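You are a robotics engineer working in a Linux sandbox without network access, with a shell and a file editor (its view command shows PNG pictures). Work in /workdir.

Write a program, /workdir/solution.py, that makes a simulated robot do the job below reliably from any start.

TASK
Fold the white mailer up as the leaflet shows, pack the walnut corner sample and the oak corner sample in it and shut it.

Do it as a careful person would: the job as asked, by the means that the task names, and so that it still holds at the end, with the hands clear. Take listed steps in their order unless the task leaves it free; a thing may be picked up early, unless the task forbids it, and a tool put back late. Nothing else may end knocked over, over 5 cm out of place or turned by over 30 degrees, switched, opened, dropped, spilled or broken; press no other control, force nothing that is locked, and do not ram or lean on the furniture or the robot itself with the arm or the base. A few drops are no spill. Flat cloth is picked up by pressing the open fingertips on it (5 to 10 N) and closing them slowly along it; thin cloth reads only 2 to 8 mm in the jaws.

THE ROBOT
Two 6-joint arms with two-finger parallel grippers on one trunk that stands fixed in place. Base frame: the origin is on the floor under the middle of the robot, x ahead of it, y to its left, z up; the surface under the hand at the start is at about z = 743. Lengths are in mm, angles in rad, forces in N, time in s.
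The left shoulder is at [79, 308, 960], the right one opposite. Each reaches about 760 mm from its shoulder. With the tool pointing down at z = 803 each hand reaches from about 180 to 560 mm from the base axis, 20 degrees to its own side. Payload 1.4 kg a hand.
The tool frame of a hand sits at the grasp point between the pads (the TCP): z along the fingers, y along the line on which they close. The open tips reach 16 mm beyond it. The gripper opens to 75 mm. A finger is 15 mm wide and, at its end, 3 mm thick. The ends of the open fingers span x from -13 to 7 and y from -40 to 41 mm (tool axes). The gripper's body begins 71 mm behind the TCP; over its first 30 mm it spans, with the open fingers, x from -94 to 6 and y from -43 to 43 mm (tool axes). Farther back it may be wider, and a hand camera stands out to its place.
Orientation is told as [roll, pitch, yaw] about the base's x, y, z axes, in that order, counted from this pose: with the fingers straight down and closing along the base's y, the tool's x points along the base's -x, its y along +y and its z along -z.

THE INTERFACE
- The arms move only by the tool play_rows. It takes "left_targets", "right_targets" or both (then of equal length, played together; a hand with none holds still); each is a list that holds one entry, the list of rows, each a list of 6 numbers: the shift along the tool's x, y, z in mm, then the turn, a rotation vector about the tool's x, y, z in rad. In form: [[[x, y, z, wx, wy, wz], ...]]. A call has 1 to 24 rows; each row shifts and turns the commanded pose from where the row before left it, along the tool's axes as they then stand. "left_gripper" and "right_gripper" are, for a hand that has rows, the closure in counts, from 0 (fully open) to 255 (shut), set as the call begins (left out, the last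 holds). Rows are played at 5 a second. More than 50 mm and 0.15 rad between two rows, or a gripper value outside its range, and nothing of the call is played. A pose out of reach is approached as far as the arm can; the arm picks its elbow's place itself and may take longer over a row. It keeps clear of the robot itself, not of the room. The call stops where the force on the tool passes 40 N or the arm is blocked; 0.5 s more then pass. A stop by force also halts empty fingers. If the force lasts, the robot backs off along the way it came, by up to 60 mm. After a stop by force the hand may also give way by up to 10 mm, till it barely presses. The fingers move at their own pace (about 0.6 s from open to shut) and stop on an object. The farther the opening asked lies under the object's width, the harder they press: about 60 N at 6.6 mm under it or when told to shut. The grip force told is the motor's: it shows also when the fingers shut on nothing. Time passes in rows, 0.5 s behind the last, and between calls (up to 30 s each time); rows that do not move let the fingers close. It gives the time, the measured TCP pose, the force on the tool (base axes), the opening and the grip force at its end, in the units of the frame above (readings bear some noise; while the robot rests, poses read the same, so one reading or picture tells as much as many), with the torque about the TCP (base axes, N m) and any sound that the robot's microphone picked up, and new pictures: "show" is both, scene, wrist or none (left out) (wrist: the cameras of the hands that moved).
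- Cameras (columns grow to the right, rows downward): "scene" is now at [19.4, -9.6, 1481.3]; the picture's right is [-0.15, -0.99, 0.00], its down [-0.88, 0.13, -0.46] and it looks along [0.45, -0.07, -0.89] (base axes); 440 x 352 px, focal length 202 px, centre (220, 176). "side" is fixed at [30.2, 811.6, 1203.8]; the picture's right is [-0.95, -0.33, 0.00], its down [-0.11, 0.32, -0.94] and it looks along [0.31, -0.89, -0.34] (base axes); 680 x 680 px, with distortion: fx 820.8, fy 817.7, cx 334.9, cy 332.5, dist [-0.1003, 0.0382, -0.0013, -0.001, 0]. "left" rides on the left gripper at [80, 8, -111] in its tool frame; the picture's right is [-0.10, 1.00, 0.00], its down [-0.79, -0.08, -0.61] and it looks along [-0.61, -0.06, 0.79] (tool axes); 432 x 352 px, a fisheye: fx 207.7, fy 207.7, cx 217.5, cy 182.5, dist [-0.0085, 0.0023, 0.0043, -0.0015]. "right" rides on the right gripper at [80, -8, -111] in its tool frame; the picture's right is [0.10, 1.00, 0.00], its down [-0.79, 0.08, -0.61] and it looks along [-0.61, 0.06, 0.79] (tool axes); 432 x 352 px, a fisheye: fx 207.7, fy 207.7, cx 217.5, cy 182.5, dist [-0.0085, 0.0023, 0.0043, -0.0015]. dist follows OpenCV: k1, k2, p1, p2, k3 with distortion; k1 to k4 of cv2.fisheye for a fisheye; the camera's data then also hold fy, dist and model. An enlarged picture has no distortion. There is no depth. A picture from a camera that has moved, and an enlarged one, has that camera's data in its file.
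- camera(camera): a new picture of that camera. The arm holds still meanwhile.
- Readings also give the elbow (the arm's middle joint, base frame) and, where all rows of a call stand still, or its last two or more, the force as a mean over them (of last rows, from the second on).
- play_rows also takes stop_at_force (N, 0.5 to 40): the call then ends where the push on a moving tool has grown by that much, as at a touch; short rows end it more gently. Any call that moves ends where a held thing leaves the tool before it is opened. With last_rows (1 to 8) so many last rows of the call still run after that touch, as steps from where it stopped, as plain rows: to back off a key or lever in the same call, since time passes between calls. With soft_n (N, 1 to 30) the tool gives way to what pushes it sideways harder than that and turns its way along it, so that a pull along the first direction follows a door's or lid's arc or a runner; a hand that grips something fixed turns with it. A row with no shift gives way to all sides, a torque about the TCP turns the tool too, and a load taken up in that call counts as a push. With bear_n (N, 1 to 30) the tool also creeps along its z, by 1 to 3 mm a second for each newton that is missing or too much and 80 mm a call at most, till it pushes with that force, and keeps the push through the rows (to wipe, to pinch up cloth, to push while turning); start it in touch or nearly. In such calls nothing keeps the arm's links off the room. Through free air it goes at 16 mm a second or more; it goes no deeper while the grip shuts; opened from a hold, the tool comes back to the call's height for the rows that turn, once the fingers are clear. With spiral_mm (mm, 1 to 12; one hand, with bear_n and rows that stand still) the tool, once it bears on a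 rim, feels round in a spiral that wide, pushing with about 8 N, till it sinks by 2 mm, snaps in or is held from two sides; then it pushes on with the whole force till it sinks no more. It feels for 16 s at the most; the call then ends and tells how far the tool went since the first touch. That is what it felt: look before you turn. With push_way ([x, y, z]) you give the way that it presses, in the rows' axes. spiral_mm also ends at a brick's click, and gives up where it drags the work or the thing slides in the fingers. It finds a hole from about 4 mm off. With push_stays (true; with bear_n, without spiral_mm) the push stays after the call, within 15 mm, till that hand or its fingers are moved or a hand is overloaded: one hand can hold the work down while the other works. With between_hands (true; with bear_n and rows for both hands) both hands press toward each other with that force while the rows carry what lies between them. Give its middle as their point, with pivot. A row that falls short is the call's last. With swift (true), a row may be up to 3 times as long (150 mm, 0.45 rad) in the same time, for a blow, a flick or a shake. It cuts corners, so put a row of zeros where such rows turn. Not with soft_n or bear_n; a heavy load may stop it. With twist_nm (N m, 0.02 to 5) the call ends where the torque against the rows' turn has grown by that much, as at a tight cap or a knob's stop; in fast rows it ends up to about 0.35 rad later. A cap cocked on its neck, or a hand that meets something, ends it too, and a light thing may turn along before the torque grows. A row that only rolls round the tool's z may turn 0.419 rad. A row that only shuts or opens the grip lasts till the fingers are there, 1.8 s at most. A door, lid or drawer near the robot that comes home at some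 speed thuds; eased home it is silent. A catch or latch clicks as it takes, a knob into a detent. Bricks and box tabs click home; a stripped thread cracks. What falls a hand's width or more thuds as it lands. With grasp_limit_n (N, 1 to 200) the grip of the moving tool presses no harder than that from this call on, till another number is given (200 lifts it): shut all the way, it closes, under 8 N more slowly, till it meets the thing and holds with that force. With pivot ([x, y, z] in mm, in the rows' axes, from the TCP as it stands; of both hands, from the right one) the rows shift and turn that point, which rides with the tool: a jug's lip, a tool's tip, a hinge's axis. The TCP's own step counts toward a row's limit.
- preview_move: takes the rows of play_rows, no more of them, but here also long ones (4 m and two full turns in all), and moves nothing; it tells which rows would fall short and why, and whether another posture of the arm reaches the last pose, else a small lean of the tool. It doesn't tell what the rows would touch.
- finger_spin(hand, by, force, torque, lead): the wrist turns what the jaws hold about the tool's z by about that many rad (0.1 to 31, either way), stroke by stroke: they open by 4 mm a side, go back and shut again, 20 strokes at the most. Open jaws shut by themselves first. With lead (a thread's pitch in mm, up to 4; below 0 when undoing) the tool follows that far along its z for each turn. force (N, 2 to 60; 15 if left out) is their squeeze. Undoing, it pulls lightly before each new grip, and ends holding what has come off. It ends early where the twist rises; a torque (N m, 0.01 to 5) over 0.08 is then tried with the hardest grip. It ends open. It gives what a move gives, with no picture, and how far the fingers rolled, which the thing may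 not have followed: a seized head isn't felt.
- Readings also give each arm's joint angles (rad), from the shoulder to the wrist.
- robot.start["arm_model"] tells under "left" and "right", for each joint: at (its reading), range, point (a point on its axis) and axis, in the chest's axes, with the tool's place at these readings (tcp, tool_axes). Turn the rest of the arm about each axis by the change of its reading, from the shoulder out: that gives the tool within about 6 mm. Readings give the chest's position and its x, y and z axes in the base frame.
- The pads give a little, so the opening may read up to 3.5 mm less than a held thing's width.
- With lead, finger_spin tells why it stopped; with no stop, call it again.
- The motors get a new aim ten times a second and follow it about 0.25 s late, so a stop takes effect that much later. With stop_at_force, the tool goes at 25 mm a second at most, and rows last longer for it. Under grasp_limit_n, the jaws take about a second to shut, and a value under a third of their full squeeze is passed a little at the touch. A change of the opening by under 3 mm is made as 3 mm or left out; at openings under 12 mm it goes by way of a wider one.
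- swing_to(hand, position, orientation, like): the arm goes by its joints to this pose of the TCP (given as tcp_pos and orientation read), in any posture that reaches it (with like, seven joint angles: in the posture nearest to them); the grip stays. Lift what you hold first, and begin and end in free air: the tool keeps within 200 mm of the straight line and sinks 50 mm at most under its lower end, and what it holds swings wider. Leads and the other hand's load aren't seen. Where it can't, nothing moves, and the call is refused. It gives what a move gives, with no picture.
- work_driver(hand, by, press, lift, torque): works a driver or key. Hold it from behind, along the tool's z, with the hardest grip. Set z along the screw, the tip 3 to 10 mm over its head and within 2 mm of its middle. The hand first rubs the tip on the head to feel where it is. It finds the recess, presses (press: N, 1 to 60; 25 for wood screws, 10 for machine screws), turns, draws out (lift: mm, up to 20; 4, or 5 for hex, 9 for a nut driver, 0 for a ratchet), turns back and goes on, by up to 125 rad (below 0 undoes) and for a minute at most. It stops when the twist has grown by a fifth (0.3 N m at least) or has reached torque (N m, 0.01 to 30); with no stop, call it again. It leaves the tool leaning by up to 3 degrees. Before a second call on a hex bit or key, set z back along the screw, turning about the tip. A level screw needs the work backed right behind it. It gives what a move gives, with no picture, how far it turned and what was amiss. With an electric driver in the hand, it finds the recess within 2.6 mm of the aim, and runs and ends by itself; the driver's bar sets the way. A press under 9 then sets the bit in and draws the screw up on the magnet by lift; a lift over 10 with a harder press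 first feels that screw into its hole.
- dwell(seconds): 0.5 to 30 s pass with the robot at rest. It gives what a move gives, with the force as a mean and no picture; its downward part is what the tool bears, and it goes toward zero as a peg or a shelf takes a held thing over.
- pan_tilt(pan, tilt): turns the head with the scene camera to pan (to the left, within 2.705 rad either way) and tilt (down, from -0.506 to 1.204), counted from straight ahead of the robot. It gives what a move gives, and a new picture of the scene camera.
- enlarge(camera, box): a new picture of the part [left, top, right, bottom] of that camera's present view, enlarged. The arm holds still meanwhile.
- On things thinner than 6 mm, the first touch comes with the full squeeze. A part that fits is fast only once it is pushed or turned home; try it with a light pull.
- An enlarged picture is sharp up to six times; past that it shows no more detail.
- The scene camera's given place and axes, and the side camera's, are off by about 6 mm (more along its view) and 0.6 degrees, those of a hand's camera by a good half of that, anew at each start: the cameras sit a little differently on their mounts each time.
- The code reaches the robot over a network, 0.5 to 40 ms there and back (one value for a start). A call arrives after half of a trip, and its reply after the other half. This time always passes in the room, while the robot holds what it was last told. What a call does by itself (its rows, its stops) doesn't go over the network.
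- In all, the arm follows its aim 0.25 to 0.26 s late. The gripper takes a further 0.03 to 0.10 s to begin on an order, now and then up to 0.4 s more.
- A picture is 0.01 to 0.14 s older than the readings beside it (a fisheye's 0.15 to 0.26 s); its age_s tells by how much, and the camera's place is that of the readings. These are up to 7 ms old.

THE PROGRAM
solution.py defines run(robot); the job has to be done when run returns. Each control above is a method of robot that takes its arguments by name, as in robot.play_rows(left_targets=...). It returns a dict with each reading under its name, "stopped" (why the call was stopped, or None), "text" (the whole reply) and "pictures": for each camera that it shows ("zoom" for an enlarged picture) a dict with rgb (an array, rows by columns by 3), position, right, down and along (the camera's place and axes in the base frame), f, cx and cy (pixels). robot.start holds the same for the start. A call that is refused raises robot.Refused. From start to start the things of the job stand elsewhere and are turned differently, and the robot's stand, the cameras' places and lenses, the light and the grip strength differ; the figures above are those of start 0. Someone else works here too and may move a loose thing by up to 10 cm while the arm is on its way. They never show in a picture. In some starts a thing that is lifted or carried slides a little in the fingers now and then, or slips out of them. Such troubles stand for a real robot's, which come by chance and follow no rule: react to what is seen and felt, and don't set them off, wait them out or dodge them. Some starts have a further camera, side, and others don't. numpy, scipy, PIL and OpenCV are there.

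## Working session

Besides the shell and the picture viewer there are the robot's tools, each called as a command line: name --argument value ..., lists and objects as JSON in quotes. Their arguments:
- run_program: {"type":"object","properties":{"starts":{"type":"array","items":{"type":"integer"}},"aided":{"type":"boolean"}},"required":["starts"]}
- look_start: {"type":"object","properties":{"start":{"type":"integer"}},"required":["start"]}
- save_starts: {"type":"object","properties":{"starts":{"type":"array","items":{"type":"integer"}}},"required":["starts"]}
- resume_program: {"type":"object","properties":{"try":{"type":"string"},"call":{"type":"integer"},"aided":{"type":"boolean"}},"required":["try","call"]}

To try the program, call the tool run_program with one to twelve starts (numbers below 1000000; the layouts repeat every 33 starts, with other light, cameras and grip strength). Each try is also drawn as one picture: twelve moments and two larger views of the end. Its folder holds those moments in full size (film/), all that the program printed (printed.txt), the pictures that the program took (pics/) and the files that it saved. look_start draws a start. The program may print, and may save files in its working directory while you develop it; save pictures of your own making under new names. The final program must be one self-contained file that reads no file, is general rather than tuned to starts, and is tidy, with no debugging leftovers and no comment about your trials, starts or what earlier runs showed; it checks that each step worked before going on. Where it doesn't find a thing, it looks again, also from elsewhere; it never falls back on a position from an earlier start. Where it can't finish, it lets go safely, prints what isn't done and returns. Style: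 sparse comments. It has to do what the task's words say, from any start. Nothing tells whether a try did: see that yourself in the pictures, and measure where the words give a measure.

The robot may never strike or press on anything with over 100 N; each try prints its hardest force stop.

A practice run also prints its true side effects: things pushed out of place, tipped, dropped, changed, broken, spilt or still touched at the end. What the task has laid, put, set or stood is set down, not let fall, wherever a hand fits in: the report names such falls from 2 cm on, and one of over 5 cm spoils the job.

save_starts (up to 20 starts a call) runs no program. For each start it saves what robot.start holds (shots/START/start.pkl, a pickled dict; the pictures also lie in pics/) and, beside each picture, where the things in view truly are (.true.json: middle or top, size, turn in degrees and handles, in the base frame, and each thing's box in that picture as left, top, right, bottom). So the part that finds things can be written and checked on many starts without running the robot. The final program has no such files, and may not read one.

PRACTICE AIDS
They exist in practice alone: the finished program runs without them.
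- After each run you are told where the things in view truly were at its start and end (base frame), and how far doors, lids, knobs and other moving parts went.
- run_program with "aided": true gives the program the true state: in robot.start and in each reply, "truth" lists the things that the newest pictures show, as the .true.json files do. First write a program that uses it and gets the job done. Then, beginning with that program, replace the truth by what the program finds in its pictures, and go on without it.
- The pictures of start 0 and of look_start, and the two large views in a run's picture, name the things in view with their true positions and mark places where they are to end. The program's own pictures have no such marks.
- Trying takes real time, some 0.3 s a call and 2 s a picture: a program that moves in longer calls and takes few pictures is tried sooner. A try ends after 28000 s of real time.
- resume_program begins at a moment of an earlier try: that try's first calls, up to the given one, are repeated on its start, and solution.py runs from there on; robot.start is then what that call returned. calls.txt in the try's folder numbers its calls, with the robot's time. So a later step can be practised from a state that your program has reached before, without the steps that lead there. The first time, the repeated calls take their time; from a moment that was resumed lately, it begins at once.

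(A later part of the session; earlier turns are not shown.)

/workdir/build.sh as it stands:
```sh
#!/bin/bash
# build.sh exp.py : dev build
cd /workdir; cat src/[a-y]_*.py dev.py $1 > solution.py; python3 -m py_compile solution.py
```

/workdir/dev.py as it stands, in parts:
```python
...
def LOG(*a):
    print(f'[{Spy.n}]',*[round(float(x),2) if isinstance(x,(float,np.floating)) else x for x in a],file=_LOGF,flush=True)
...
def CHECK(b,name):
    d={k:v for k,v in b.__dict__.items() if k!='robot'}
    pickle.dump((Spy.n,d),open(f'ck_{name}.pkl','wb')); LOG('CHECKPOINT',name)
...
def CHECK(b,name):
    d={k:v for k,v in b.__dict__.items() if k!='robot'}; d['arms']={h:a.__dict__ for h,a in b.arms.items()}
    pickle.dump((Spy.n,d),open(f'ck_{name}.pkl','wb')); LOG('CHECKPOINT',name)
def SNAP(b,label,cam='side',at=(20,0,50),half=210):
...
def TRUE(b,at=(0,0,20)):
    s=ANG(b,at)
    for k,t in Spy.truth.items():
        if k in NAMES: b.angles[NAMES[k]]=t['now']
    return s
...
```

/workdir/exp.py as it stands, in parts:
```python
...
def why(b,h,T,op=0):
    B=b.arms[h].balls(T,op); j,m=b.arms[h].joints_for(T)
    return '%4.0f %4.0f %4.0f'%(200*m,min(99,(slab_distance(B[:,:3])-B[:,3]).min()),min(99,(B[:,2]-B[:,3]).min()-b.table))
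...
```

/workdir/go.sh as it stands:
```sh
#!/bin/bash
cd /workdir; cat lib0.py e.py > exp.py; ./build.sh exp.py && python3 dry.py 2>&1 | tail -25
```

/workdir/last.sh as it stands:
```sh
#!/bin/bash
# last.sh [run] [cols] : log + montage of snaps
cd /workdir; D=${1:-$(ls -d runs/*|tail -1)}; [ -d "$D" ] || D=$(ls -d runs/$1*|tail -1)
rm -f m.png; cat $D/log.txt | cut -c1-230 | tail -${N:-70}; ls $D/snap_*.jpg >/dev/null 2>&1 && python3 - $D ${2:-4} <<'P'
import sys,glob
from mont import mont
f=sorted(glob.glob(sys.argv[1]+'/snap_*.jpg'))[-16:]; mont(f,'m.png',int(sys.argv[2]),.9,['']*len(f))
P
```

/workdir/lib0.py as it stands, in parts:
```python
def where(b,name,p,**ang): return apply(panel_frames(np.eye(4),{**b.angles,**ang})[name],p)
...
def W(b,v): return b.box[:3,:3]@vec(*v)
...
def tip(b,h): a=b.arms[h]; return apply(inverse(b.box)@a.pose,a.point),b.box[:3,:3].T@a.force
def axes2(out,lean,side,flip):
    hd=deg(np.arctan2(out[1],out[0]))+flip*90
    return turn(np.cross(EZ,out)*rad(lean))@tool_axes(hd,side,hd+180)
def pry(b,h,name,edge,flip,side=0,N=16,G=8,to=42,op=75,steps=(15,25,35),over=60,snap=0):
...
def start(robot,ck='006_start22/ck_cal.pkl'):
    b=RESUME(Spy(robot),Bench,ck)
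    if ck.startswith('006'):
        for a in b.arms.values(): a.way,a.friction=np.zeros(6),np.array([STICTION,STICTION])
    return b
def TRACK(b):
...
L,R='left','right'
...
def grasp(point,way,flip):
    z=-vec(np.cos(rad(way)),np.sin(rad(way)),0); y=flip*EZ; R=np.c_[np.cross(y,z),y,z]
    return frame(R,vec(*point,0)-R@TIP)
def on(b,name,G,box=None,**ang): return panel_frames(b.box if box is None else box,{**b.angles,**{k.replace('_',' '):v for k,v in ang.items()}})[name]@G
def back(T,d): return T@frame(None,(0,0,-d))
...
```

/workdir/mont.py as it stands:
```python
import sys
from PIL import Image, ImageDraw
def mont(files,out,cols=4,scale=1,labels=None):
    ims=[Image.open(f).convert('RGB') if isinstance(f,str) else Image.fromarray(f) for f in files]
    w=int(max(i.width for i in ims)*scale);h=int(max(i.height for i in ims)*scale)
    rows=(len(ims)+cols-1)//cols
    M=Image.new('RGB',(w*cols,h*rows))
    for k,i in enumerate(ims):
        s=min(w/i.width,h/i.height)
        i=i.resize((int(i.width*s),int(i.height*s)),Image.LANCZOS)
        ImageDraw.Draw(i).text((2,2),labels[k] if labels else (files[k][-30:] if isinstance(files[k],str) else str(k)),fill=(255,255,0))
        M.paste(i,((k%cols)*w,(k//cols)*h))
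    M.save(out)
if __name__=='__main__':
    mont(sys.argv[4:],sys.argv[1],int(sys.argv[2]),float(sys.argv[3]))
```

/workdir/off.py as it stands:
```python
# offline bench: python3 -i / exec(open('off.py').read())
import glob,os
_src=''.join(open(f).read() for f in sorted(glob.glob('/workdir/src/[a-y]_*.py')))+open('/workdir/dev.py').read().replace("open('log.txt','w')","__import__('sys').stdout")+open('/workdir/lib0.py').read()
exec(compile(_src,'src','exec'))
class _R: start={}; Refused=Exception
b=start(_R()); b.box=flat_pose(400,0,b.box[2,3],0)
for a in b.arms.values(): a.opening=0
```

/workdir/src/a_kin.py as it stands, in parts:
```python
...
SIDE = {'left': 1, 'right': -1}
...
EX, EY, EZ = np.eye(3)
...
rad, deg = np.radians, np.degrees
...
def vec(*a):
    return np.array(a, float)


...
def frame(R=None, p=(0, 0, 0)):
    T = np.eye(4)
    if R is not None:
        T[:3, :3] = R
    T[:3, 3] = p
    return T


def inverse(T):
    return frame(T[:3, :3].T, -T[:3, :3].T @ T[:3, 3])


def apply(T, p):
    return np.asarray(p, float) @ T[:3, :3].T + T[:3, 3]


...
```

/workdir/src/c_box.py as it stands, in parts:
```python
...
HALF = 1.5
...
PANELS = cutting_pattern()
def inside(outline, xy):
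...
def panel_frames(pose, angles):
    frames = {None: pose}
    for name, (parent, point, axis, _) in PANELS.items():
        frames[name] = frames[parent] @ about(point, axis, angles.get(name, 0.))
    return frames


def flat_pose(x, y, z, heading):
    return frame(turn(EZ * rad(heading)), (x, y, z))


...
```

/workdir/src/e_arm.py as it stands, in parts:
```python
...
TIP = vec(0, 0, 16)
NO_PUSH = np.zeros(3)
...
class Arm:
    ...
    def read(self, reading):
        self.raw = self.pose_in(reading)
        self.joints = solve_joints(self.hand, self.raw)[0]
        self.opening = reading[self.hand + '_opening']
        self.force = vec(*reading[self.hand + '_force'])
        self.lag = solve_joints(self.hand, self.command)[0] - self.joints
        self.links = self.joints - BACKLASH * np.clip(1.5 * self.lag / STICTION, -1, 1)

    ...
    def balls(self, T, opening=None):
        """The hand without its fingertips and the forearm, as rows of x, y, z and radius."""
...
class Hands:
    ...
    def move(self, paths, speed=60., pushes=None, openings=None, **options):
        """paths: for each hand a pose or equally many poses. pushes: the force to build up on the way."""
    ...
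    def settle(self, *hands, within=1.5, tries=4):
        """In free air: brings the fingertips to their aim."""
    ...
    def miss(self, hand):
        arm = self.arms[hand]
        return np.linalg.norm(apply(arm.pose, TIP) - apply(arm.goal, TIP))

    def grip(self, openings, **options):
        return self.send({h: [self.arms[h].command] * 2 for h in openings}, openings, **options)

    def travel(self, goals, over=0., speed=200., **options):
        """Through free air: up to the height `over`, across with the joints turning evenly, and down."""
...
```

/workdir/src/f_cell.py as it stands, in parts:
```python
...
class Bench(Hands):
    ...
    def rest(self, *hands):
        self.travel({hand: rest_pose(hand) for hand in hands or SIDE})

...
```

resume_program --try "024_start22" --call 159 --aided true

```text
start 22: the program crashed; ended at 257 s after 12 calls; force stops 0; side effects: sample mailer left dust is still touched; picture: runs/025_start22/film.png
truly, at the start (base frame, mm): white mailer middle [394.0, 32.0, 758.0], turned -81.0 degrees; walnut corner sample middle [514.0, 326.0, 766.0], turned -88.0 degrees; white mailer inside top [398.0, 32.0, 759.0], turned -81.0 degrees; oak corner sample middle [520.0, -260.0, 766.0], turned -50.0 degrees; white mailer left front ear middle [277.0, 150.0, 758.0], turned to -0.0 degrees (shut 90.0, open 0.0); white mailer left outer wall middle [372.0, 170.0, 758.0], turned to 0.0 degrees (shut 90.0, open 0.0); white mailer left wall top middle [366.0, 204.0, 758.0], turned to -0.0 degrees (shut 90.0, open 0.0); white mailer left inner wall middle [361.0, 238.0, 758.0], turned to -0.0 degrees (shut 90.0, open 0.0); white mailer front wall middle [297.0, 16.0, 758.0], turned to 0.0 degrees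 (shut 90.0, open 0.0); white mailer left back ear middle [468.0, 180.0, 758.0], turned to 0.0 degrees (shut 90.0, open 0.0); white mailer back wall middle [491.0, 47.0, 758.0], turned to 0.0 degrees (shut 90.0, open 0.0); white mailer right front ear middle [320.0, -117.0, 758.0], turned to -0.0 degrees (shut 90.0, open 0.0); white mailer left lid wing middle [568.0, 182.0, 758.0], turned to 0.0 degrees (shut 90.0, open 0.0); white mailer right outer wall middle [416.0, -106.0, 758.0], turned to 0.0 degrees (shut 90.0, open 0.0); white mailer lid middle [586.0, 63.0, 758.0], turned to -0.0 degrees (shut 90.0, open 0.0); packing work board middle [523.0, -49.0, 752.0], turned -81.0 degrees
truly, at the end (base frame, mm): white mailer middle [356.0, -23.0, 758.0], turned -76.0 degrees; walnut corner sample middle [514.0, 326.0, 766.0], turned -88.0 degrees; white mailer inside top [360.0, -22.0, 759.0], turned -76.0 degrees; oak corner sample middle [520.0, -260.0, 766.0], turned -50.0 degrees; white mailer left back ear middle [407.0, 128.0, 782.0], turned to 1.5 degrees (shut 90.0, open 0.0); white mailer left lid wing middle [472.0, 130.0, 858.0], turned to -4.7 degrees (shut 90.0, open 0.0); white mailer left wall top middle [314.0, 147.0, 758.0], turned to 0.9 degrees (shut 90.0, open 0.0); white mailer left outer wall middle [323.0, 113.0, 758.0], turned to 0.0 degrees (shut 90.0, open 0.0); white mailer left inner wall middle [306.0, 180.0, 759.0], turned to 0.2 degrees (shut 90.0, open 0.0); white mailer back wall middle [440.0, -2.0, 782.0], turned to 50.8 degrees (shut 90.0, open 0.0); white mailer lid middle [498.0, 12.0, 858.0], turned to 1.5 degrees (shut 90.0, open 0.0); white mailer left front ear middle [230.0, 85.0, 758.0], turned to 0.7 degrees (shut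 90.0, open 0.0); white mailer tuck flap middle [553.0, 26.0, 932.0], turned to 0.2 degrees (shut 90.0, open 0.0); packing work board middle [523.0, -49.0, 752.0], turned -81.0 degrees; white mailer front wall middle [261.0, -46.0, 758.0], turned to 0.0 degrees (shut 90.0, open 0.0); white mailer right lid wing middle [528.0, -105.0, 859.0], turned to -1.2 degrees (shut 90.0, open 0.0)
truly, parts that move: white mailer left front ear turns from 90 (shut) to 0 (open) degrees: -0 at the start, -0 to 0.8 on the way, 0.7 at the end; white mailer left outer wall turns from 90 (shut) to 0 (open) degrees: 0 at the start, -2.6 to 0.2 on the way, 0 at the end; white mailer left wall top turns from 90 (shut) to 0 (open) degrees: -0 at the start, -0 to 1.8 on the way, 0.9 at the end; white mailer left inner wall turns from 90 (shut) to 0 (open) degrees: -0 at the start, -0.1 to 0.2 on the way, 0.2 at the end; white mailer front wall turns from 90 (shut) to 0 (open) degrees: 0 at the start, 0 to 0 on the way, 0 at the end; white mailer left back ear turns from 90 (shut) to 0 (open) degrees: 0 at the start, -3.7 to 13 on the way, 1.5 at the end; white mailer back wall turns from 90 (shut) to 0 (open) degrees: 0 at the start, 0 to 125.2 on the way, 50.8 at the end; white mailer right front ear turns from 90 (shut) to 0 (open) degrees: -0 at the start, -0 to 3.3 on the way, 1.3 at the end
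Traceback (most recent call last):
  File "solution.py", line 867, in run
    b.move({L:on(b,N,G,box,back=65)},40); b.box=box; S('drag')
    ~~~~~~^^^^^^^^^^^^^^^^^^^^^^^^^^^^^^
  File "solution.py", line 565, in move
    return self.send(poses, openings, **options)
           ~~~~~~~~~^^^^^^^^^^^^^^^^^^^^^^^^^^^^
  File "solution.py", line 541, in send
    raise Trouble('a move was cut short')
<run_path>.Trouble: a move was cut short
```

```bash
cd /workdir && ./last.sh
```

```text
[168] SNAP pre [348.0, -9.0, 760.0] 18.0 tilt 2 back=50 Lbe=2 Lfe=1 Ltop=1 Rwing=-1
[169] op 1.5
[170] SNAP pinch [350.0, -7.0, 759.0] 18.0 tilt 1 back=48 Lbe=-4 Lfe=1 Lwing=5 Ltop=1 lid=5 Rwing=-1
[171] STOPPED stopped in row 5 (left hand): the held thing left the tool; the commanded pose is now the measured one
[171] TEXT stopped in row 5 (left hand): the held thing left the tool; the commanded pose is now the measured one
```

View /workdir/m.png

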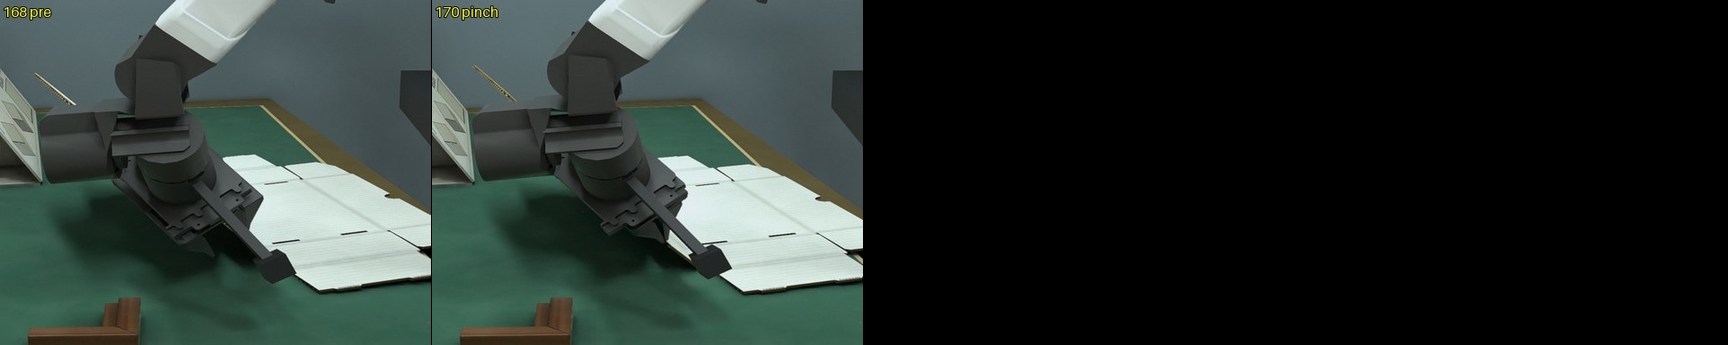

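```bash
cd /workdir && cat >> lib0.py <<'E'
def cloud(op):
    P=[]
    for l in np.arange(0,80,5.):
        th=np.interp(l,(0,30,75),(2.3,7.5,28)); x0=np.interp(l,(0,55),(-7,-57))
        P+=[(x,s*(op/2+y),16-l,0 if l<38 else 1) for x in np.linspace(x0,6,2+int(l/10)) for y in (0,th) for s in (1,-1)]
    P+=[(x,y,z,2) for x in np.linspace(-94,6,12) for y in np.linspace(-43,43,10) for z in (-71,-86)]
    P+=[(-44+31*np.cos(a),31*np.sin(a),z,3) for a in np.arange(0,6.28,.3) for z in np.arange(-95,-200,-10)]
    P+=[(x,0,-115,4) for x in range(-10,80,6)]+[(87+x,y,-115+z,4) for x in (-14,0,14) for y in (-22,-11,0,11,22) for z in (-14,0,14)]
    P=np.array(P,float); return P[:,:3],P[:,3].astype(int)
def card_distance(F,name,pts):
    q=apply(inverse(F[name]),pts); O=PANELS[name][3]; a=O[:,:2]; d=np.roll(a,-1,0)-a
    t=np.clip(((q[:,None,:2]-a)*d).sum(2)/(d*d).sum(1),0,1); e=np.linalg.norm(q[:,None,:2]-a-t[...,None]*d,axis=2).min(1)
    return np.hypot(np.where(inside(O,q),0,e),q[:,2])-HALF
def touch(b,h,T,op=0,box=None,lim=8,**ang):
    F=panel_frames(b.box if box is None else box,{**b.angles,**{k.replace('_',' '):v for k,v in ang.items()}}); P,k=cloud(op); P=apply(T,P); out=[]
    B=b.arms[h].balls(T,op)[-7:]
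    for n in PANELS:
        d=card_distance(F,n,P)
        out+=[f"{w}/{n}:{d[k==i].min():.0f}" for i,w in enumerate(('tip','fing','palm','neck','cam')) if d[k==i].min()<lim]
        d=(card_distance(F,n,B[:,:3])-B[:,3]).min()
        if d<lim: out.append(f'arm/{n}:{d:.0f}')
    return ' '.join(out).replace('left ','L').replace('right ','R')
def scoop(b,h,name,point,way,flip,t,op=30,over=110):
    "pinch a flap that stands a little open; the tool is set for the flap at angle t"
    G=grasp(point,way,flip); a=b.arms[h]; a.point=TIP
    out=W(b,np.cross(EZ,PANELS[name][2])); T=on(b,name,G,**{name:t}); R=T[:3,:3]
    pad=vec(np.clip(-40*R[2,0],-6,6),op/2*np.sign(R[:,1]@out),16)
    p=apply(b.box,(*point,0)); u=(p-apply(b.box,PANELS[name][1]))@out
    A=lambda v,z:frame(R,p+(v-u)*out+z*EZ-R@pad)
    b.travel({h:A(72,12)},over=b.table+over,openings={h:op}); b.settle(h,within=2.5)
    b.move({h:[A(70,-1),A(45,0)]},30)
    b.move({h:[A(35,1),T]},30,openings={h:0},grasp_limit_n=200); b.grip({h:0}); LOG('scoop',a.opening)
    return G
E
cat > e.py <<'E'
def run(robot):
    b=start(robot,'024_start22/ck_back.pkl'); TRACK(b); b.angles['back']=58
    S=lambda t:SNAP(b,str(t),at=(0,40,50))
    N='left inner'
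    pry(b,L,N,(0,240),-1,N=18,G=12,steps=(),to=42); TRACK(b); S('pried')
    G=scoop(b,L,N,(0,200),90,1,55); S('pinch')
    box=flat_pose(425,-10,b.box[2,3],10)
    b.move({L:[on(b,N,G,left_inner=75),on(b,N,G,box,left_inner=75)]},40); b.box=box; b.settle(L); S('drag')
    b.move({L:on(b,N,G,left_inner=50)}); b.grip({L:40}); b.move({L:back(b.arms[L].goal,60)},60); TRACK(b)
    for k in range(2):
        pry(b,L,'front',(-129.7,50),1,N=22,G=14,side=20,steps=(),to=30); TRACK(b)
    S('front'); CHECK(b,'front')
    G=scoop(b,L,'front',(-88,45),155,1,60); S('pinch')
    for t in (90,115,130):
        b.move({L:[on(b,'front',G,front=t-d) for d in (10,0)]},60,pushes={L:-2.5*EZ}); S(t); LOG(*tip(b,L),b.miss(L),b.arms[L].opening)
    b.move({L:[on(b,'front',G,front=t) for t in (110,90,70)]},60,pushes={L:NO_PUSH})
    b.grip({L:35}); b.move({L:back(b.arms[L].goal,60)},60); b.rest(L); S('end'); TRACK(b); CHECK(b,'up')
E
./go.sh
```

```text
TIGHT ['run:897', 'scoop:888', 'travel:599'] left joint -200 slab 25 board 68 gap 495 [ 11.   3. 160.  12. -32. 175.] [ -0. 238.  20.]
TIGHT ['run:897', 'scoop:889'] left joint -200 slab 25 board 68 gap 515 [ 11.   3. 160.  12. -32. 175.] [ -0. 238.  20.]
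TIGHT ['run:897', 'scoop:890'] left joint -162 slab 32 board 56 gap 508 [  2.   7. 162.   1. -31. 164.] [ -0. 211.   8.]
TIGHT ['run:899'] left joint -136 slab 38 board 66 gap 487 [ -4.   4. 161.   1. -30. 157.] [ -0. 190.  18.]
TIGHT ['run:900'] left joint -157 slab 124 board 58 gap 487 [ -4.  22. 140.   6. -36. 163.] [ -0. 192.  17.]
TIGHT ['run:900'] left joint -193 slab 118 board 104 gap 518 [  4.  12. 137.  25. -37. 173.] [ -0. 230.  64.]
TIGHT ['run:902', 'pry:781', 'travel:599'] left joint -193 slab 116 board 94 gap 293 [  4.  12. 137.  25. -37. 173.] [ -0. 230.  64.]
TIGHT ['run:904', 'scoop:889'] left joint 132 slab 7 board 56 gap 289 [-65.  24. 137. -17.  20.  29.] [-125.   40.    9.]
dry ok
```

```bash
cd /workdir && sed -i 's/(0,200),90,1,55/(0,200),90,-1,55/' e.py && ./go.sh
```

```text
TIGHT ['run:904', 'scoop:889'] left joint 132 slab 7 board 56 gap 289 [-65.  24. 137. -17.  20.  29.] [-125.   40.    9.]
dry ok
```

resume_program --try "024_start22" --call 159 --aided true

```text
start 22: the program crashed; ended at 318 s after 57 calls; force stops 0; side effects: sample mailer is still touched; picture: runs/026_start22/film.png
truly, at the start (base frame, mm): white mailer middle [394.0, 32.0, 758.0], turned -81.0 degrees; walnut corner sample middle [514.0, 326.0, 766.0], turned -88.0 degrees; white mailer inside top [398.0, 32.0, 759.0], turned -81.0 degrees; oak corner sample middle [520.0, -260.0, 766.0], turned -50.0 degrees; white mailer left front ear middle [277.0, 150.0, 758.0], turned to -0.0 degrees (shut 90.0, open 0.0); white mailer left outer wall middle [372.0, 170.0, 758.0], turned to 0.0 degrees (shut 90.0, open 0.0); white mailer left wall top middle [366.0, 204.0, 758.0], turned to -0.0 degrees (shut 90.0, open 0.0); white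 mailer left inner wall middle [361.0, 238.0, 758.0], turned to -0.0 degrees (shut 90.0, open 0.0); white mailer front wall middle [297.0, 16.0, 758.0], turned to 0.0 degrees (shut 90.0, open 0.0); white mailer left back ear middle [468.0, 180.0, 758.0], turned to 0.0 degrees (shut 90.0, open 0.0); white mailer back wall middle [491.0, 47.0, 758.0], turned to 0.0 degrees (shut 90.0, open 0.0); white mailer right front ear middle [320.0, -117.0, 758.0], turned to -0.0 degrees (shut 90.0, open 0.0); white mailer left lid wing middle [568.0, 182.0, 758.0], turned to 0.0 degrees (shut 90.0, open 0.0); white mailer right outer wall middle [416.0, -106.0, 758.0], turned to 0.0 degrees (shut 90.0, open 0.0); white mailer lid middle [586.0, 63.0, 758.0], turned to -0.0 degrees (shut 90.0, open 0.0); packing work board middle [523.0, -49.0, 752.0], turned -81.0 degrees
truly, at the end (base frame, mm): white mailer middle [358.0, 5.0, 758.0], turned -68.0 degrees; walnut corner sample middle [514.0, 326.0, 766.0], turned -88.0 degrees; white mailer inside top [361.0, 7.0, 759.0], turned -68.0 degrees; oak corner sample middle [520.0, -260.0, 766.0], turned -50.0 degrees; white mailer front wall middle [267.0, -32.0, 758.0], turned to 0.0 degrees (shut 90.0, open 0.0); white mailer left front ear middle [217.0, 94.0, 758.0], turned to 0.7 degrees (shut 90.0, open 0.0); white mailer left outer wall middle [305.0, 135.0, 758.0], turned to 0.0 degrees (shut 90.0, open 0.0); white mailer left wall top middle [292.0, 167.0, 758.0], turned to 0.1 degrees (shut 90.0, open 0.0); white mailer left inner wall middle [279.0, 199.0, 758.0], turned to -0.2 degrees (shut 90.0, open 0.0); white mailer right front ear middle [319.0, -156.0, 758.0], turned to 1.0 degrees (shut 90.0, open 0.0); white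 mailer back wall middle [438.0, 38.0, 782.0], turned to 50.7 degrees (shut 90.0, open 0.0); white mailer left back ear middle [386.0, 162.0, 782.0], turned to 2.2 degrees (shut 90.0, open 0.0); white mailer right outer wall middle [410.0, -125.0, 758.0], turned to 0.0 degrees (shut 90.0, open 0.0); white mailer right wall top middle [424.0, -157.0, 758.0], turned to -0.2 degrees (shut 90.0, open 0.0); white mailer right back ear middle [488.0, -88.0, 781.0], turned to -0.5 degrees (shut 90.0, open 0.0); white mailer lid middle [495.0, 61.0, 857.0], turned to -0.2 degrees (shut 90.0, open 0.0)
truly, parts that move: white mailer left front ear turns from 90 (shut) to 0 (open) degrees: -0 at the start, -0 to 0.8 on the way, 0.7 at the end; white mailer left outer wall turns from 90 (shut) to 0 (open) degrees: 0 at the start, 0 to 0 on the way, 0 at the end; white mailer left wall top turns from 90 (shut) to 0 (open) degrees: -0 at the start, -0 to 1.1 on the way, 0.1 at the end; white mailer left inner wall turns from 90 (shut) to 0 (open) degrees: -0 at the start, -0.2 to 0.2 on the way, -0.2 at the end; white mailer front wall turns from 90 (shut) to 0 (open) degrees: 0 at the start, 0 to 0 on the way, 0 at the end; white mailer left back ear turns from 90 (shut) to 0 (open) degrees: 0 at the start, 0 to 6.9 on the way, 2.2 at the end; white mailer back wall turns from 90 (shut) to 0 (open) degrees: 0 at the start, 0 to 58.1 on the way, 50.7 at the end; white mailer right front ear turns from 90 (shut) to 0 (open) degrees: -0 at the start, -0 to 1.3 on the way, 1 at the end
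Traceback (most recent call last):
  File "solution.py", line 902, in run
    pry(b,L,'front',(-129.7,50),1,N=22,G=14,side=20,steps=(),to=30); TRACK(b)
    ~~~^^^^^^^^^^^^^^^^^^^^^^^^^^^^^^^^^^^^^^^^^^^^^^^^^^^^^^^^^^^^
  File "solution.py", line 785, in pry
    b.move({h:P(e+.5*out-2*EZ,3,pad)},20,pushes={h:-N*EZ}); LOG('pry',name,z0,z1,*tip(b,h))
    ~~~~~~^^^^^^^^^^^^^^^^^^^^^^^^^^^^^^^^^^^^^^^^^^^^^^^^
  File "solution.py", line 565, in move
    return self.send(poses, openings, **options)
           ~~~~~~~~~^^^^^^^^^^^^^^^^^^^^^^^^^^^^
  File "solution.py", line 541, in send
    raise Trouble('a move was cut short')
<run_path>.Trouble: a move was cut short
```

```bash
cd /workdir && ./last.sh
```

```text
[165] pry left inner [  0.6 243.8  -2.4] [ -0.3 243.   -2.7] [ -0.2 205.5  -2.2] [-1.4  4.7 16.1]
[168]   grip 71.4 11.8
[170]     42 39.5 0.1 [  2.5 159.9 -11.4] [-3.   5.1 15.1] [365.0, 21.0, 758.0] 16.0 t0 back=53 Lbe=6 Lfe=1 Lwing=1
[174]   rest [367.0, 18.0, 758.0] 16.0 t0 back=51 Lbe=6 Lfe=1 Lwing=1 Rfe=1
[176] SNAP pried [367.0, 18.0, 758.0] 16.0 tilt 0 back=51 Lbe=6 Lfe=1 Lwing=1 Rfe=1
[183] scoop 0.0
[184] SNAP pinch [367.0, 17.0, 758.0] 16.0 tilt 0 back=51 Lbe=6 Lfe=1 Lwing=1
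[187] SNAP drag [368.0, 18.0, 767.0] 15.0 tilt 7 back=50 Lbe=6 Lfe=1 Rbe=-1
[200] pry front [-135.2   53.4    0.4] [-134.3   54.1    0.2] [-101.    54.6   -1.7] [ 0.1  2.6 25.2]
[203]   grip 41.0 6.5
[205]     30 39.1 0.0 [-60.8  54.1  -9.6] [-4.1  0.6 17.2] [358.0, 5.0, 758.0] 22.0 t0 back=51 Lbe=2 Lfe=1 Rfe=1
[209]   rest [358.0, 5.0, 758.0] 22.0 t0 back=51 Lbe=2 Lfe=1 Rfe=1
[216] TEXT left hand out of reach, approached as far as the arm can: row 2 (row 2: the arm would meet the robot's body; short by 21.0 mm and 0.07 rad)
```

View /workdir/m.png

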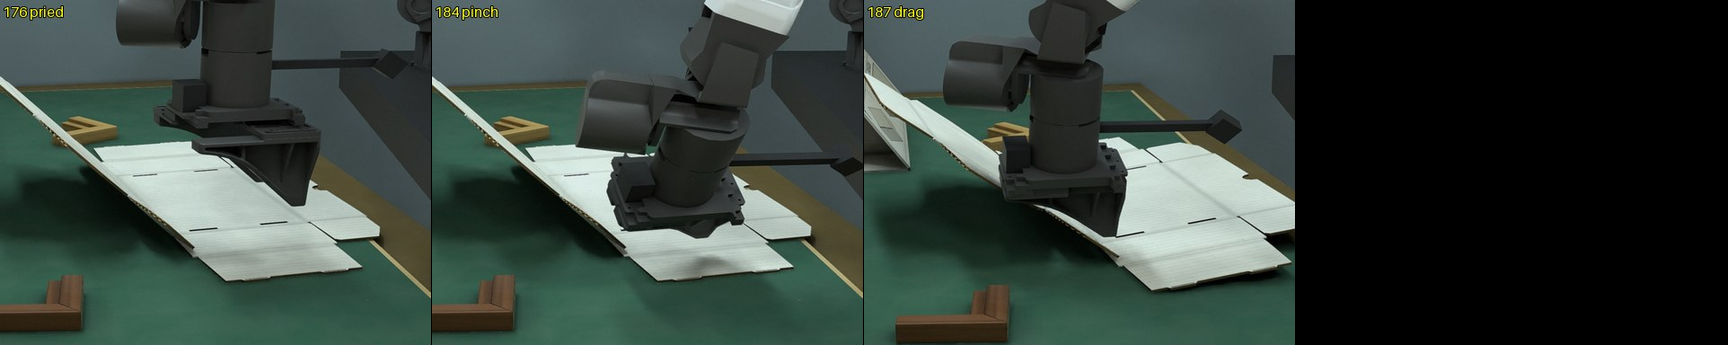

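```bash
cd /workdir && cat >> lib0.py <<'E'
def lean_of(b,h,out): return deg(np.arcsin(np.abs(1)*(inverse(b.box)@b.arms[h].pose)[2,1]*-np.sign((inverse(b.box)@b.arms[h].pose)[:3,1]@out)))
def pry(b,h,name,edge,flip,side=0,N=22,G=12,to=42,over=60,gap=4.5,shut=60,N0=12,snap=0):
    out=np.cross(EZ,PANELS[name][2]); e=vec(*edge,-HALF); a=b.arms[h]
    A=lambda lean:axes2(out,lean,side,flip); R0=A(3)
    pad=vec(np.clip(-40*R0[2,0],-6,6),37.5*np.sign(R0[:,1]@out),16); mid=pad*(1,0,1)
    P=lambda p,lean,pt:b.box@frame(A(lean),p-A(lean)@pt)
    a.point=mid
    b.travel({h:P(e+gap*out+8*EZ,3,pad)},over=b.table+over,openings={h:75}); b.settle(h)
    b.move({h:P(e+gap*out-1.5*EZ,3,pad)},20); b.move({},pushes={h:-N0*EZ})
    s=lambda:(apply(inverse(b.box)@a.pose,pad*(1,a.opening/75,1))-e,lean_of(b,h,out),a.opening)
    s0=s(); r=b.grip({h:shut},grasp_limit_n=200); s1=s()+(r[h+'_grasp_force'],)
    if snap: a.point=pad*(1,a.opening/75,1); SNAP(b,'shut',h,half=16)
    heel=pad*(1,-a.opening/75,1); a.point=heel; c=apply(inverse(b.box)@a.pose,heel)
    r=b.move({h:P(c,-6,heel)},20,pushes={h:-N*EZ},openings={h:35},grasp_limit_n=G); s2=s()+(r[h+'_grasp_force'],)
    r=b.move({h:[P(c,l,heel) for l in np.linspace(-6,-to,4)[1:]]},35); op=a.opening
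    LOG('pry',name,*s0,'|',*s1,'|',*s2,'|',op,TRUE(b,e))
    b.grip({h:75}); b.move({h:P(c+35*EZ-5*out,-20,heel)},60,pushes={h:NO_PUSH}); b.move({h:P(c+70*EZ,0,heel)},100); LOG('  rest',TRUE(b,e))
    return op>42
E
cat > e.py <<'E'
def run(robot):
    b=start(robot); TRACK(b)
    for h in (L,R):
        s=SIDE[h]
        pry(b,h,h+' inner',(0,240*s),-s); TRACK(b)
        pry(b,h,h+' back ear',(92,168*s),-s,to=36); TRACK(b)
        pry(b,h,h+' front ear',(-92,168*s),-s,to=36); TRACK(b)
        pry(b,h,'front',(-129.7,50*s),s,side=20,to=30); TRACK(b)
        b.rest(h)
    SNAP(b,'end')
E
./go.sh
```

```text
TIGHT ['run:915', 'pry:906'] left joint -52 slab 137 board 63 gap 449 [-27.  86.  14. 102.  30. -41.] [ 92. 129.  18.]
TIGHT ['run:915', 'pry:908'] left joint -52 slab 137 board 53 gap 449 [-27.  86.  14. 102.  30. -41.] [ 87. 133.  18.]
TIGHT ['run:915', 'pry:899', 'travel:599'] right joint -6 slab 161 board 121 gap 448 [23. 78. 16. 84.  3. 18.] [  92. -135.   43.]
TIGHT ['run:915', 'pry:900'] right joint 3 slab 166 board 87 gap 451 [23. 74. 31. 73.  3. 18.] [  92. -135.    8.]
TIGHT ['run:915', 'pry:900'] right joint 4 slab 166 board 78 gap 452 [23. 75. 32. 71.  3. 18.] [  92. -135.   -1.]
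TIGHT ['run:915', 'pry:905'] right joint -13 slab 145 board 81 gap 425 [26. 83. 14. 83. -6. 21.] [  92. -135.    4.]
TIGHT ['run:915', 'pry:906'] right joint -99 slab 119 board 63 gap 347 [ 35.  86.  14.  96. -32.  35.] [  92. -129.   18.]
TIGHT ['run:915', 'pry:908'] right joint -59 slab 140 board 105 gap 347 [ 31.  80.  14.  92. -18.  27.] [  92. -128.   46.]
TIGHT ['run:915', 'pry:908'] right joint -20 slab 162 board 152 gap 376 [24. 76. 14. 89.  0. 19.] [  92. -135.   71.]
TIGHT ['run:916', 'pry:899', 'travel:599'] right joint -8 slab 162 board 150 gap 409 [24. 76. 14. 89.  0. 19.] [  83. -137.   68.]
dry ok
```

```bash
cd /workdir && sed -i "/back ear/d" e.py && ./go.sh
```

```text
dry ok
```

resume_program --try "006_start22" --call 45 --aided true

```text
start 22: the program ran to its end; ended at 207 s after 97 calls; force stops 0; side effects: none; picture: runs/027_start22/film.png
truly, at the start (base frame, mm): white mailer middle [394.0, 32.0, 758.0], turned -81.0 degrees; walnut corner sample middle [514.0, 326.0, 766.0], turned -88.0 degrees; white mailer inside top [398.0, 32.0, 759.0], turned -81.0 degrees; oak corner sample middle [520.0, -260.0, 766.0], turned -50.0 degrees; white mailer left front ear middle [277.0, 150.0, 758.0], turned to -0.0 degrees (shut 90.0, open 0.0); white mailer left outer wall middle [372.0, 170.0, 758.0], turned to 0.0 degrees (shut 90.0, open 0.0); white mailer left wall top middle [366.0, 204.0, 758.0], turned to -0.0 degrees (shut 90.0, open 0.0); white mailer left inner wall middle [361.0, 238.0, 758.0], turned to -0.0 degrees (shut 90.0, open 0.0); white mailer front wall middle [297.0, 16.0, 758.0], turned to 0.0 degrees (shut 90.0, open 0.0); white mailer left back ear middle [468.0, 180.0, 758.0],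 turned to 0.0 degrees (shut 90.0, open 0.0); white mailer back wall middle [491.0, 47.0, 758.0], turned to 0.0 degrees (shut 90.0, open 0.0); white mailer right front ear middle [320.0, -117.0, 758.0], turned to -0.0 degrees (shut 90.0, open 0.0); white mailer left lid wing middle [568.0, 182.0, 758.0], turned to 0.0 degrees (shut 90.0, open 0.0); white mailer right outer wall middle [416.0, -106.0, 758.0], turned to 0.0 degrees (shut 90.0, open 0.0); white mailer lid middle [586.0, 63.0, 758.0], turned to -0.0 degrees (shut 90.0, open 0.0); packing work board middle [523.0, -49.0, 752.0], turned -81.0 degrees
truly, at the end (base frame, mm): white mailer middle [394.0, 31.0, 758.0], turned -81.0 degrees; walnut corner sample middle [514.0, 326.0, 766.0], turned -88.0 degrees; white mailer inside top [398.0, 32.0, 759.0], turned -81.0 degrees; oak corner sample middle [520.0, -260.0, 766.0], turned -50.0 degrees; white mailer left inner wall middle [362.0, 236.0, 767.0], turned to 17.4 degrees (shut 90.0, open 0.0); white mailer left wall top middle [367.0, 204.0, 758.0], turned to -0.3 degrees (shut 90.0, open 0.0); white mailer left front ear middle [278.0, 148.0, 765.0], turned to 13.7 degrees (shut 90.0, open 0.0); white mailer left outer wall middle [373.0, 169.0, 758.0], turned to 0.0 degrees (shut 90.0, open 0.0); white mailer right inner wall middle [426.0, -174.0, 767.0], turned to 16.4 degrees (shut 90.0, open 0.0); white mailer right front ear middle [319.0, -117.0, 764.0], turned to 12.0 degrees (shut 90.0, open 0.0); white mailer left back ear middle [469.0, 179.0, 758.0], turned to 0.0 degrees (shut 90.0, open 0.0); white mailer right wall top middle [421.0, -142.0, 758.0], turned to -0.3 degrees (shut 90.0, open 0.0); shirt mount middle [257.0, 686.0,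 755.0], turned -78.0 degrees; white mailer right outer wall middle [416.0, -107.0, 758.0], turned to 0.0 degrees (shut 90.0, open 0.0); white mailer left lid wing middle [569.0, 180.0, 758.0], turned to 0.0 degrees (shut 90.0, open 0.0); white mailer front wall middle [298.0, 16.0, 758.0], turned to 0.0 degrees (shut 90.0, open 0.0)
truly, parts that move: white mailer left front ear turns from 90 (shut) to 0 (open) degrees: -0 at the start, -0 to 37.8 on the way, 13.7 at the end; white mailer left outer wall turns from 90 (shut) to 0 (open) degrees: 0 at the start, 0 to 0.1 on the way, 0 at the end; white mailer left wall top turns from 90 (shut) to 0 (open) degrees: -0 at the start, -0.5 to 0.2 on the way, -0.3 at the end; white mailer left inner wall turns from 90 (shut) to 0 (open) degrees: -0 at the start, -0 to 44.2 on the way, 17.4 at the end; white mailer front wall turns from 90 (shut) to 0 (open) degrees: 0 at the start, 0 to 7.7 on the way, 0 at the end; white mailer left back ear turns from 90 (shut) to 0 (open) degrees: 0 at the start, 0 to 0 on the way, 0 at the end; white mailer back wall turns from 90 (shut) to 0 (open) degrees: 0 at the start, 0 to 0 on the way, -0 at the end; white mailer right front ear turns from 90 (shut) to 0 (open) degrees: -0 at the start, -0 to 38.2 on the way, 12 at the end
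```

```bash
cd /workdir && ./last.sh
```

```text
[55] pry left inner [-3.2  5.2 -2.2] 2.71 74.9 | [-3.3 -0.9 -2.3] 2.6 61.9 11.9 | [-2.8 -0.7  5.5] -5.28 61.9 10.7 | 57.4 [394.0, 32.0, 758.0] 9.0 t0 Linner=44
[59]   rest [394.0, 32.0, 758.0] 9.0 t0 Linner=18
[70] pry left front ear [ 0.2  4.3 -1.6] 2.78 74.9 | [ 0.5  0.5 -1.7] 2.4 61.9 10.1 | [ 0.4 -0.1  6.8] -5.83 61.6 9.3 | 58.9 [394.0, 32.0, 758.0] 9.0 t0 Lfe=38 Linner=18
[74]   rest [394.0, 31.0, 758.0] 9.0 t0 Lfe=14 Linner=18
[85] pry front [-6.9 -0.8 -1.5] 2.18 74.5 | [-0.8 -0.3 -1.3] 1.91 60.4 5.7 | [-2.   1.4  6.2] -6.18 59.7 10.6 | 35.7 [394.0, 31.0, 758.0] 9.0 t0 Lfe=14 Linner=17
[89]   rest [394.0, 31.0, 758.0] 9.0 t0 Lfe=14 Linner=17
[104] pry right inner [-4.3 -5.  -2.8] 2.89 74.9 | [-4.1  1.2 -2.9] 2.61 60.8 5.1 | [-4.3  0.3  4.8] -5.88 59.7 8.8 | 57.8 [394.0, 30.0, 758.0] 9.0 t0 Linner=17 Rinner=44
[108]   rest [394.0, 30.0, 758.0] 9.0 t0 Linner=17 Rinner=16
[119] pry right front ear [-2.3 -5.2 -2.7] 3.49 74.5 | [-2.6 -1.1 -2.6] 2.58 60.8 2.8 | [-2.   0.5  5.5] -6.03 57.0 8.3 | 57.0 [394.0, 30.0, 758.0] 9.0 t0 Lfe=14 Linner=17 Rfe=38 Rinner=16
[123]   rest [394.0, 31.0, 758.0] 9.0 t0 Lfe=14 Linner=17 Rfe=12 Rinner=16
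[134] pry front [-4.2  0.5 -2.8] 2.51 74.5 | [-0.4  0.4 -2.8] 1.94 60.4 4.7 | [-1.9 -0.3  4.9] -6.65 59.3 9.8 | 37.2 [394.0, 31.0, 758.0] 9.0 t0 Lfe=14 Rfe=12 Rinner=16
[138]   rest [394.0, 31.0, 758.0] 9.0 t0 Lfe=14 Rfe=12 Rinner=16
[142] SNAP end [394.0, 31.0, 758.0] 9.0 tilt 0 Lfe=14 Linner=17 Rfe=12 Rinner=16
```

```bash
cd /workdir
cat > t.py <<'E'
exec(open('off.py').read())
for N,wall,sg in (('left front ear','front',-1),('left back ear','back',1)):
 for x,hd in ((400,-15),(400,0),(420,15)):
  for way in (50,65):
    for flip in (1,-1):
        G=grasp((sg*96,130),90-sg*(90-way),flip); box=flat_pose(x,0,b.box[2,3],hd); row=[]
        for t,e in ((0,55),(0,75),(45,60),(90,40),(120,15),(140,-10),(160,-35),(175,-50)):
            T=on(b,N,G,box,**{wall:t,N:e}); v=list(map(int,why(b,L,T).split())); row.append('%4d%s'%(min(v),'jsb'[np.argmin(v)]))
        print(wall,hd,way,flip,' '.join(row))
E
python3 t.py
```

```text
front -15 50 1 -113j -124j -124j  -90j  -65j  -32j  -35j  -97j
front -15 50 -1   22s   14s   87b  -21j  -46j    1b  -38j -107j
front -15 65 1 -160j -144j -162j -136j -112j   -1j   46b   18j
front -15 65 -1   41s   32s   61b -125j  -79j  -20b  -55j -127j
front 0 50 1  -38s  -38s  -36j  -32j   -1b   36b   39b   10j
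front 0 50 -1   -6s  -16s   72s   15b  -23b    1b  -91j -151j
front 0 65 1  -44j  -36j  -83j  -93j  -37b    9b   46b   37b
front 0 65 -1  -10s  -10s   61b  -16b  -56b  -20b -131j -191j
front 15 50 1  -38s  -38s   49j   29b   -1b   36b   39b   14b
front 15 50 -1   -6s  -16s   62s   15b  -23b  -50j -173j -215j
front 15 65 1  -36s  -11s    5j  -15j  -37b    9b   46b   37b
front 15 65 -1  -20s  -17s   61b  -16b  -50b -125j -188j -155j
back -15 50 1 -174j -195j -145j  -55j  -23b    1b   46b   50b
back -15 50 -1 -305j -299j   22j   29b   -1b   17j  -77j -112j
back -15 65 1 -151j -209j -164j  -87j  -50b  -20b   39b   58b
back -15 65 -1 -205j -200j   95b  -12b  -37b  -66j -143j -157j
back 0 50 1 -159j -208j -202j -116j  -23b    1b   46b   50b
back 0 50 -1 -190j -200j   99j   29b   -1b   36b  -12j  -53j
back 0 65 1 -192j -184j -208j -142j  -50b  -20b   39b   58b
back 0 65 -1  -88j -106j   95b  -12b  -37b    9b  -61j  -87j
back 15 50 1 -195j -172j -171j -174j  -39j    1b   46b   50b
back 15 50 -1  -99j -125j   99s   29b   -1b   36b   39b    3j
back 15 65 1 -190j -140j -147j -187j  -57j  -20b   39b   58b
back 15 65 -1    1j  -37j   95b  -12b  -37b    9b   13j  -22j
```

```bash
cd /workdir && cat >> lib0.py <<'E'
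def pry(b,h,name,edge,flip,side=0,N=22,G=12,to=42,over=60,gap=4.5,shut=60,N0=12,speed=35,snap=0):
    out=np.cross(EZ,PANELS[name][2]); e=vec(*edge,-HALF); a=b.arms[h]
    A=lambda lean:axes2(out,lean,side,flip); R0=A(3)
    pad=vec(np.clip(-40*R0[2,0],-6,6),37.5*np.sign(R0[:,1]@out),16); mid=pad*(1,0,1)
    P=lambda p,lean,pt:b.box@frame(A(lean),p-A(lean)@pt)
    a.point=mid
    b.travel({h:P(e+gap*out+8*EZ,3,pad)},over=b.table+over,openings={h:75}); b.settle(h)
    b.move({h:P(e+gap*out-1.5*EZ,3,pad)},20); b.move({},pushes={h:-N0*EZ})
    r=b.grip({h:shut},grasp_limit_n=200); s1=(apply(inverse(b.box)@a.pose,pad*(1,a.opening/75,1))-e,a.opening,r[h+'_grasp_force'])
    heel=pad*(1,-a.opening/75,1); a.point=heel; c=apply(inverse(b.box)@a.pose,heel)
    r=b.move({h:P(c,0,heel)},20,pushes={h:-N*EZ},openings={h:35},grasp_limit_n=G); s2=(a.opening,r[h+'_grasp_force'])
    if snap: a.point=pad*(1,a.opening/75,1); SNAP(b,'shut',h,half=14); a.point=heel
    r=b.move({h:[P(c,l,heel) for l in np.linspace(0,-to,3)[1:]]},speed); op=a.opening
    if snap: a.point=pad*(1,a.opening/75,1); SNAP(b,'up',h,half=14); a.point=heel
    LOG('pry',name,side,G,*s1,'|',*s2,'|',op,TRUE(b,e))
    b.grip({h:75}); b.move({h:P(c+25*EZ-5*out,-min(to,20),heel)},60,pushes={h:NO_PUSH}); b.move({h:P(c+50*EZ,0,heel)},100)
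    if to>20: LOG('  rest',TRUE(b,e))
    return op>42
E
cat > e.py <<'E'
def run(robot):
    b=start(robot); TRACK(b)
    for side,G,N,sp in ((0,8,18,35),(0,12,22,35),(0,18,28,35),(20,8,18,35),(20,12,22,35),(20,18,28,35),(20,12,22,90),(-10,12,22,35)):
        pry(b,L,'front',(-129.7,50),1,side=side,to=12,G=G,N=N,speed=sp,over=30,gap=3,shut=64,snap=1); TRACK(b)
E
./go.sh
```

```text
dry ok
```

resume_program --try "006_start22" --call 45 --aided true

```text
start 22: the program crashed; ended at 155 s after 71 calls; force stops 1, the hardest at 40 N; side effects: sample mailer is still touched; picture: runs/028_start22/film.png
truly, at the start (base frame, mm): white mailer middle [394.0, 32.0, 758.0], turned -81.0 degrees; walnut corner sample middle [514.0, 326.0, 766.0], turned -88.0 degrees; white mailer inside top [398.0, 32.0, 759.0], turned -81.0 degrees; oak corner sample middle [520.0, -260.0, 766.0], turned -50.0 degrees; white mailer left front ear middle [277.0, 150.0, 758.0], turned to -0.0 degrees (shut 90.0, open 0.0); white mailer left outer wall middle [372.0, 170.0, 758.0], turned to 0.0 degrees (shut 90.0, open 0.0); white mailer left wall top middle [366.0, 204.0, 758.0], turned to -0.0 degrees (shut 90.0, open 0.0); white mailer left inner wall middle [361.0, 238.0, 758.0], turned to -0.0 degrees (shut 90.0, open 0.0); white mailer front wall middle [297.0, 16.0, 758.0], turned to 0.0 degrees (shut 90.0, open 0.0); white mailer left back ear middle [468.0, 180.0, 758.0], turned to 0.0 degrees (shut 90.0, open 0.0); white mailer back wall middle [491.0, 47.0, 758.0], turned to 0.0 degrees (shut 90.0, open 0.0); white mailer right front ear middle [320.0, -117.0, 758.0], turned to -0.0 degrees (shut 90.0, open 0.0); white mailer left lid wing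 middle [568.0, 182.0, 758.0], turned to 0.0 degrees (shut 90.0, open 0.0); white mailer right outer wall middle [416.0, -106.0, 758.0], turned to 0.0 degrees (shut 90.0, open 0.0); white mailer lid middle [586.0, 63.0, 758.0], turned to -0.0 degrees (shut 90.0, open 0.0); packing work board middle [523.0, -49.0, 752.0], turned -81.0 degrees
truly, at the end (base frame, mm): white mailer middle [393.0, 32.0, 758.0], turned -81.0 degrees; walnut corner sample middle [514.0, 326.0, 766.0], turned -88.0 degrees; white mailer inside top [397.0, 32.0, 759.0], turned -81.0 degrees; oak corner sample middle [520.0, -260.0, 766.0], turned -50.0 degrees; white mailer front wall middle [297.0, 16.0, 758.0], turned to 0.0 degrees (shut 90.0, open 0.0); white mailer left front ear middle [276.0, 149.0, 758.0], turned to 0.0 degrees (shut 90.0, open 0.0); white mailer left outer wall middle [371.0, 170.0, 758.0], turned to 0.0 degrees (shut 90.0, open 0.0); white mailer left wall top middle [365.0, 204.0, 758.0], turned to -0.0 degrees (shut 90.0, open 0.0); white mailer right front ear middle [319.0, -117.0, 758.0], turned to 0.0 degrees (shut 90.0, open 0.0); white mailer left inner wall middle [360.0, 238.0, 758.0], turned to -0.0 degrees (shut 90.0, open 0.0); white mailer back wall middle [490.0, 47.0, 758.0], turned to -0.0 degrees (shut 90.0, open 0.0); white mailer left back ear middle [467.0, 180.0, 758.0], turned to 0.0 degrees (shut 90.0, open 0.0); white mailer right outer wall middle [416.0, -106.0, 758.0], turned to 0.0 degrees (shut 90.0, open 0.0); white mailer right wall top middle [421.0, -141.0, 758.0], turned to -0.0 degrees (shut 90.0, open 0.0); packing work board middle [523.0, -49.0, 752.0], turned -81.0 degrees; white mailer right back ear middle [510.0, -86.0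, 758.0], turned to 0.0 degrees (shut 90.0, open 0.0)
truly, parts that move: white mailer left front ear turns from 90 (shut) to 0 (open) degrees: -0 at the start, -0 to -0 on the way, 0 at the end; white mailer left outer wall turns from 90 (shut) to 0 (open) degrees: 0 at the start, 0 to 0 on the way, 0 at the end; white mailer left wall top turns from 90 (shut) to 0 (open) degrees: -0 at the start, -0 to -0 on the way, -0 at the end; white mailer left inner wall turns from 90 (shut) to 0 (open) degrees: -0 at the start, -0 to -0 on the way, -0 at the end; white mailer front wall turns from 90 (shut) to 0 (open) degrees: 0 at the start, 0 to 13.2 on the way, 0 at the end; white mailer left back ear turns from 90 (shut) to 0 (open) degrees: 0 at the start, 0 to 0 on the way, 0 at the end; white mailer back wall turns from 90 (shut) to 0 (open) degrees: 0 at the start, 0 to 0 on the way, -0 at the end; white mailer right front ear turns from 90 (shut) to 0 (open) degrees: -0 at the start, -0 to -0 on the way, 0 at the end
Traceback (most recent call last):
  File "solution.py", line 931, in run
    pry(b,L,'front',(-129.7,50),1,side=side,to=12,G=G,N=N,speed=sp,over=30,gap=3,shut=64,snap=1); TRACK(b)
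    ~~~^^^^^^^^^^^^^^^^^^^^^^^^^^^^^^^^^^^^^^^^^^^^^^^^^^^^^^^^^^^^^^^^^^^^^^^^^^^^^^^^^^^^^^^^^
  File "solution.py", line 918, in pry
    r=b.grip({h:shut},grasp_limit_n=200); s1=(apply(inverse(b.box)@a.pose,pad*(1,a.opening/75,1))-e,a.opening,r[h+'_grasp_force'])
  File "solution.py", line 583, in grip
    return self.send({h: [self.arms[h].command] * 2 for h in openings}, openings, **options)
           ~~~~~~~~~^^^^^^^^^^^^^^^^^^^^^^^^^^^^^^^^^^^^^^^^^^^^^^^^^^^^^^^^^^^^^^^^^^^^^^^^
  File "solution.py", line 541, in send
    raise Trouble('a move was cut short')
<run_path>.Trouble: a move was cut short
```

```bash
cd /workdir && ./last.sh | grep -v SNAP
```

```text
[61] pry front 0 8 [-3.  -0.3 -1.6] 63.8 0.1 | 60.4 10.1 | 60.4 [394.0, 32.0, 758.0] 9.0 t0 front=13
[78] pry front 0 12 [-2.1 -0.6 -1.5] 64.2 1.2 | 61.2 10.0 | 60.8 [394.0, 32.0, 758.0] 9.0 t0 front=13
[92] pry front 0 18 [-2.2  1.2 -1.6] 64.6 0.2 | 61.2 15.1 | 60.8 [394.0, 32.0, 758.0] 9.0 t0 front=13
[107] pry front 20 8 [-5.3  1.2 -1.7] 65.0 2.5 | 60.4 9.0 | 60.4 [393.0, 32.0, 758.0] 9.0 t0 front=13
[116] STOPPED stopped in row 1 (left hand): the force on the tool passed its limit at 40 N (the readings are from after the stop); the commanded pose is now the measured one
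[116] TEXT stopped in row 1 (left hand): the force on the tool passed its limit at 40 N (the readings are from after the stop); the commanded pose is now the measured one
```

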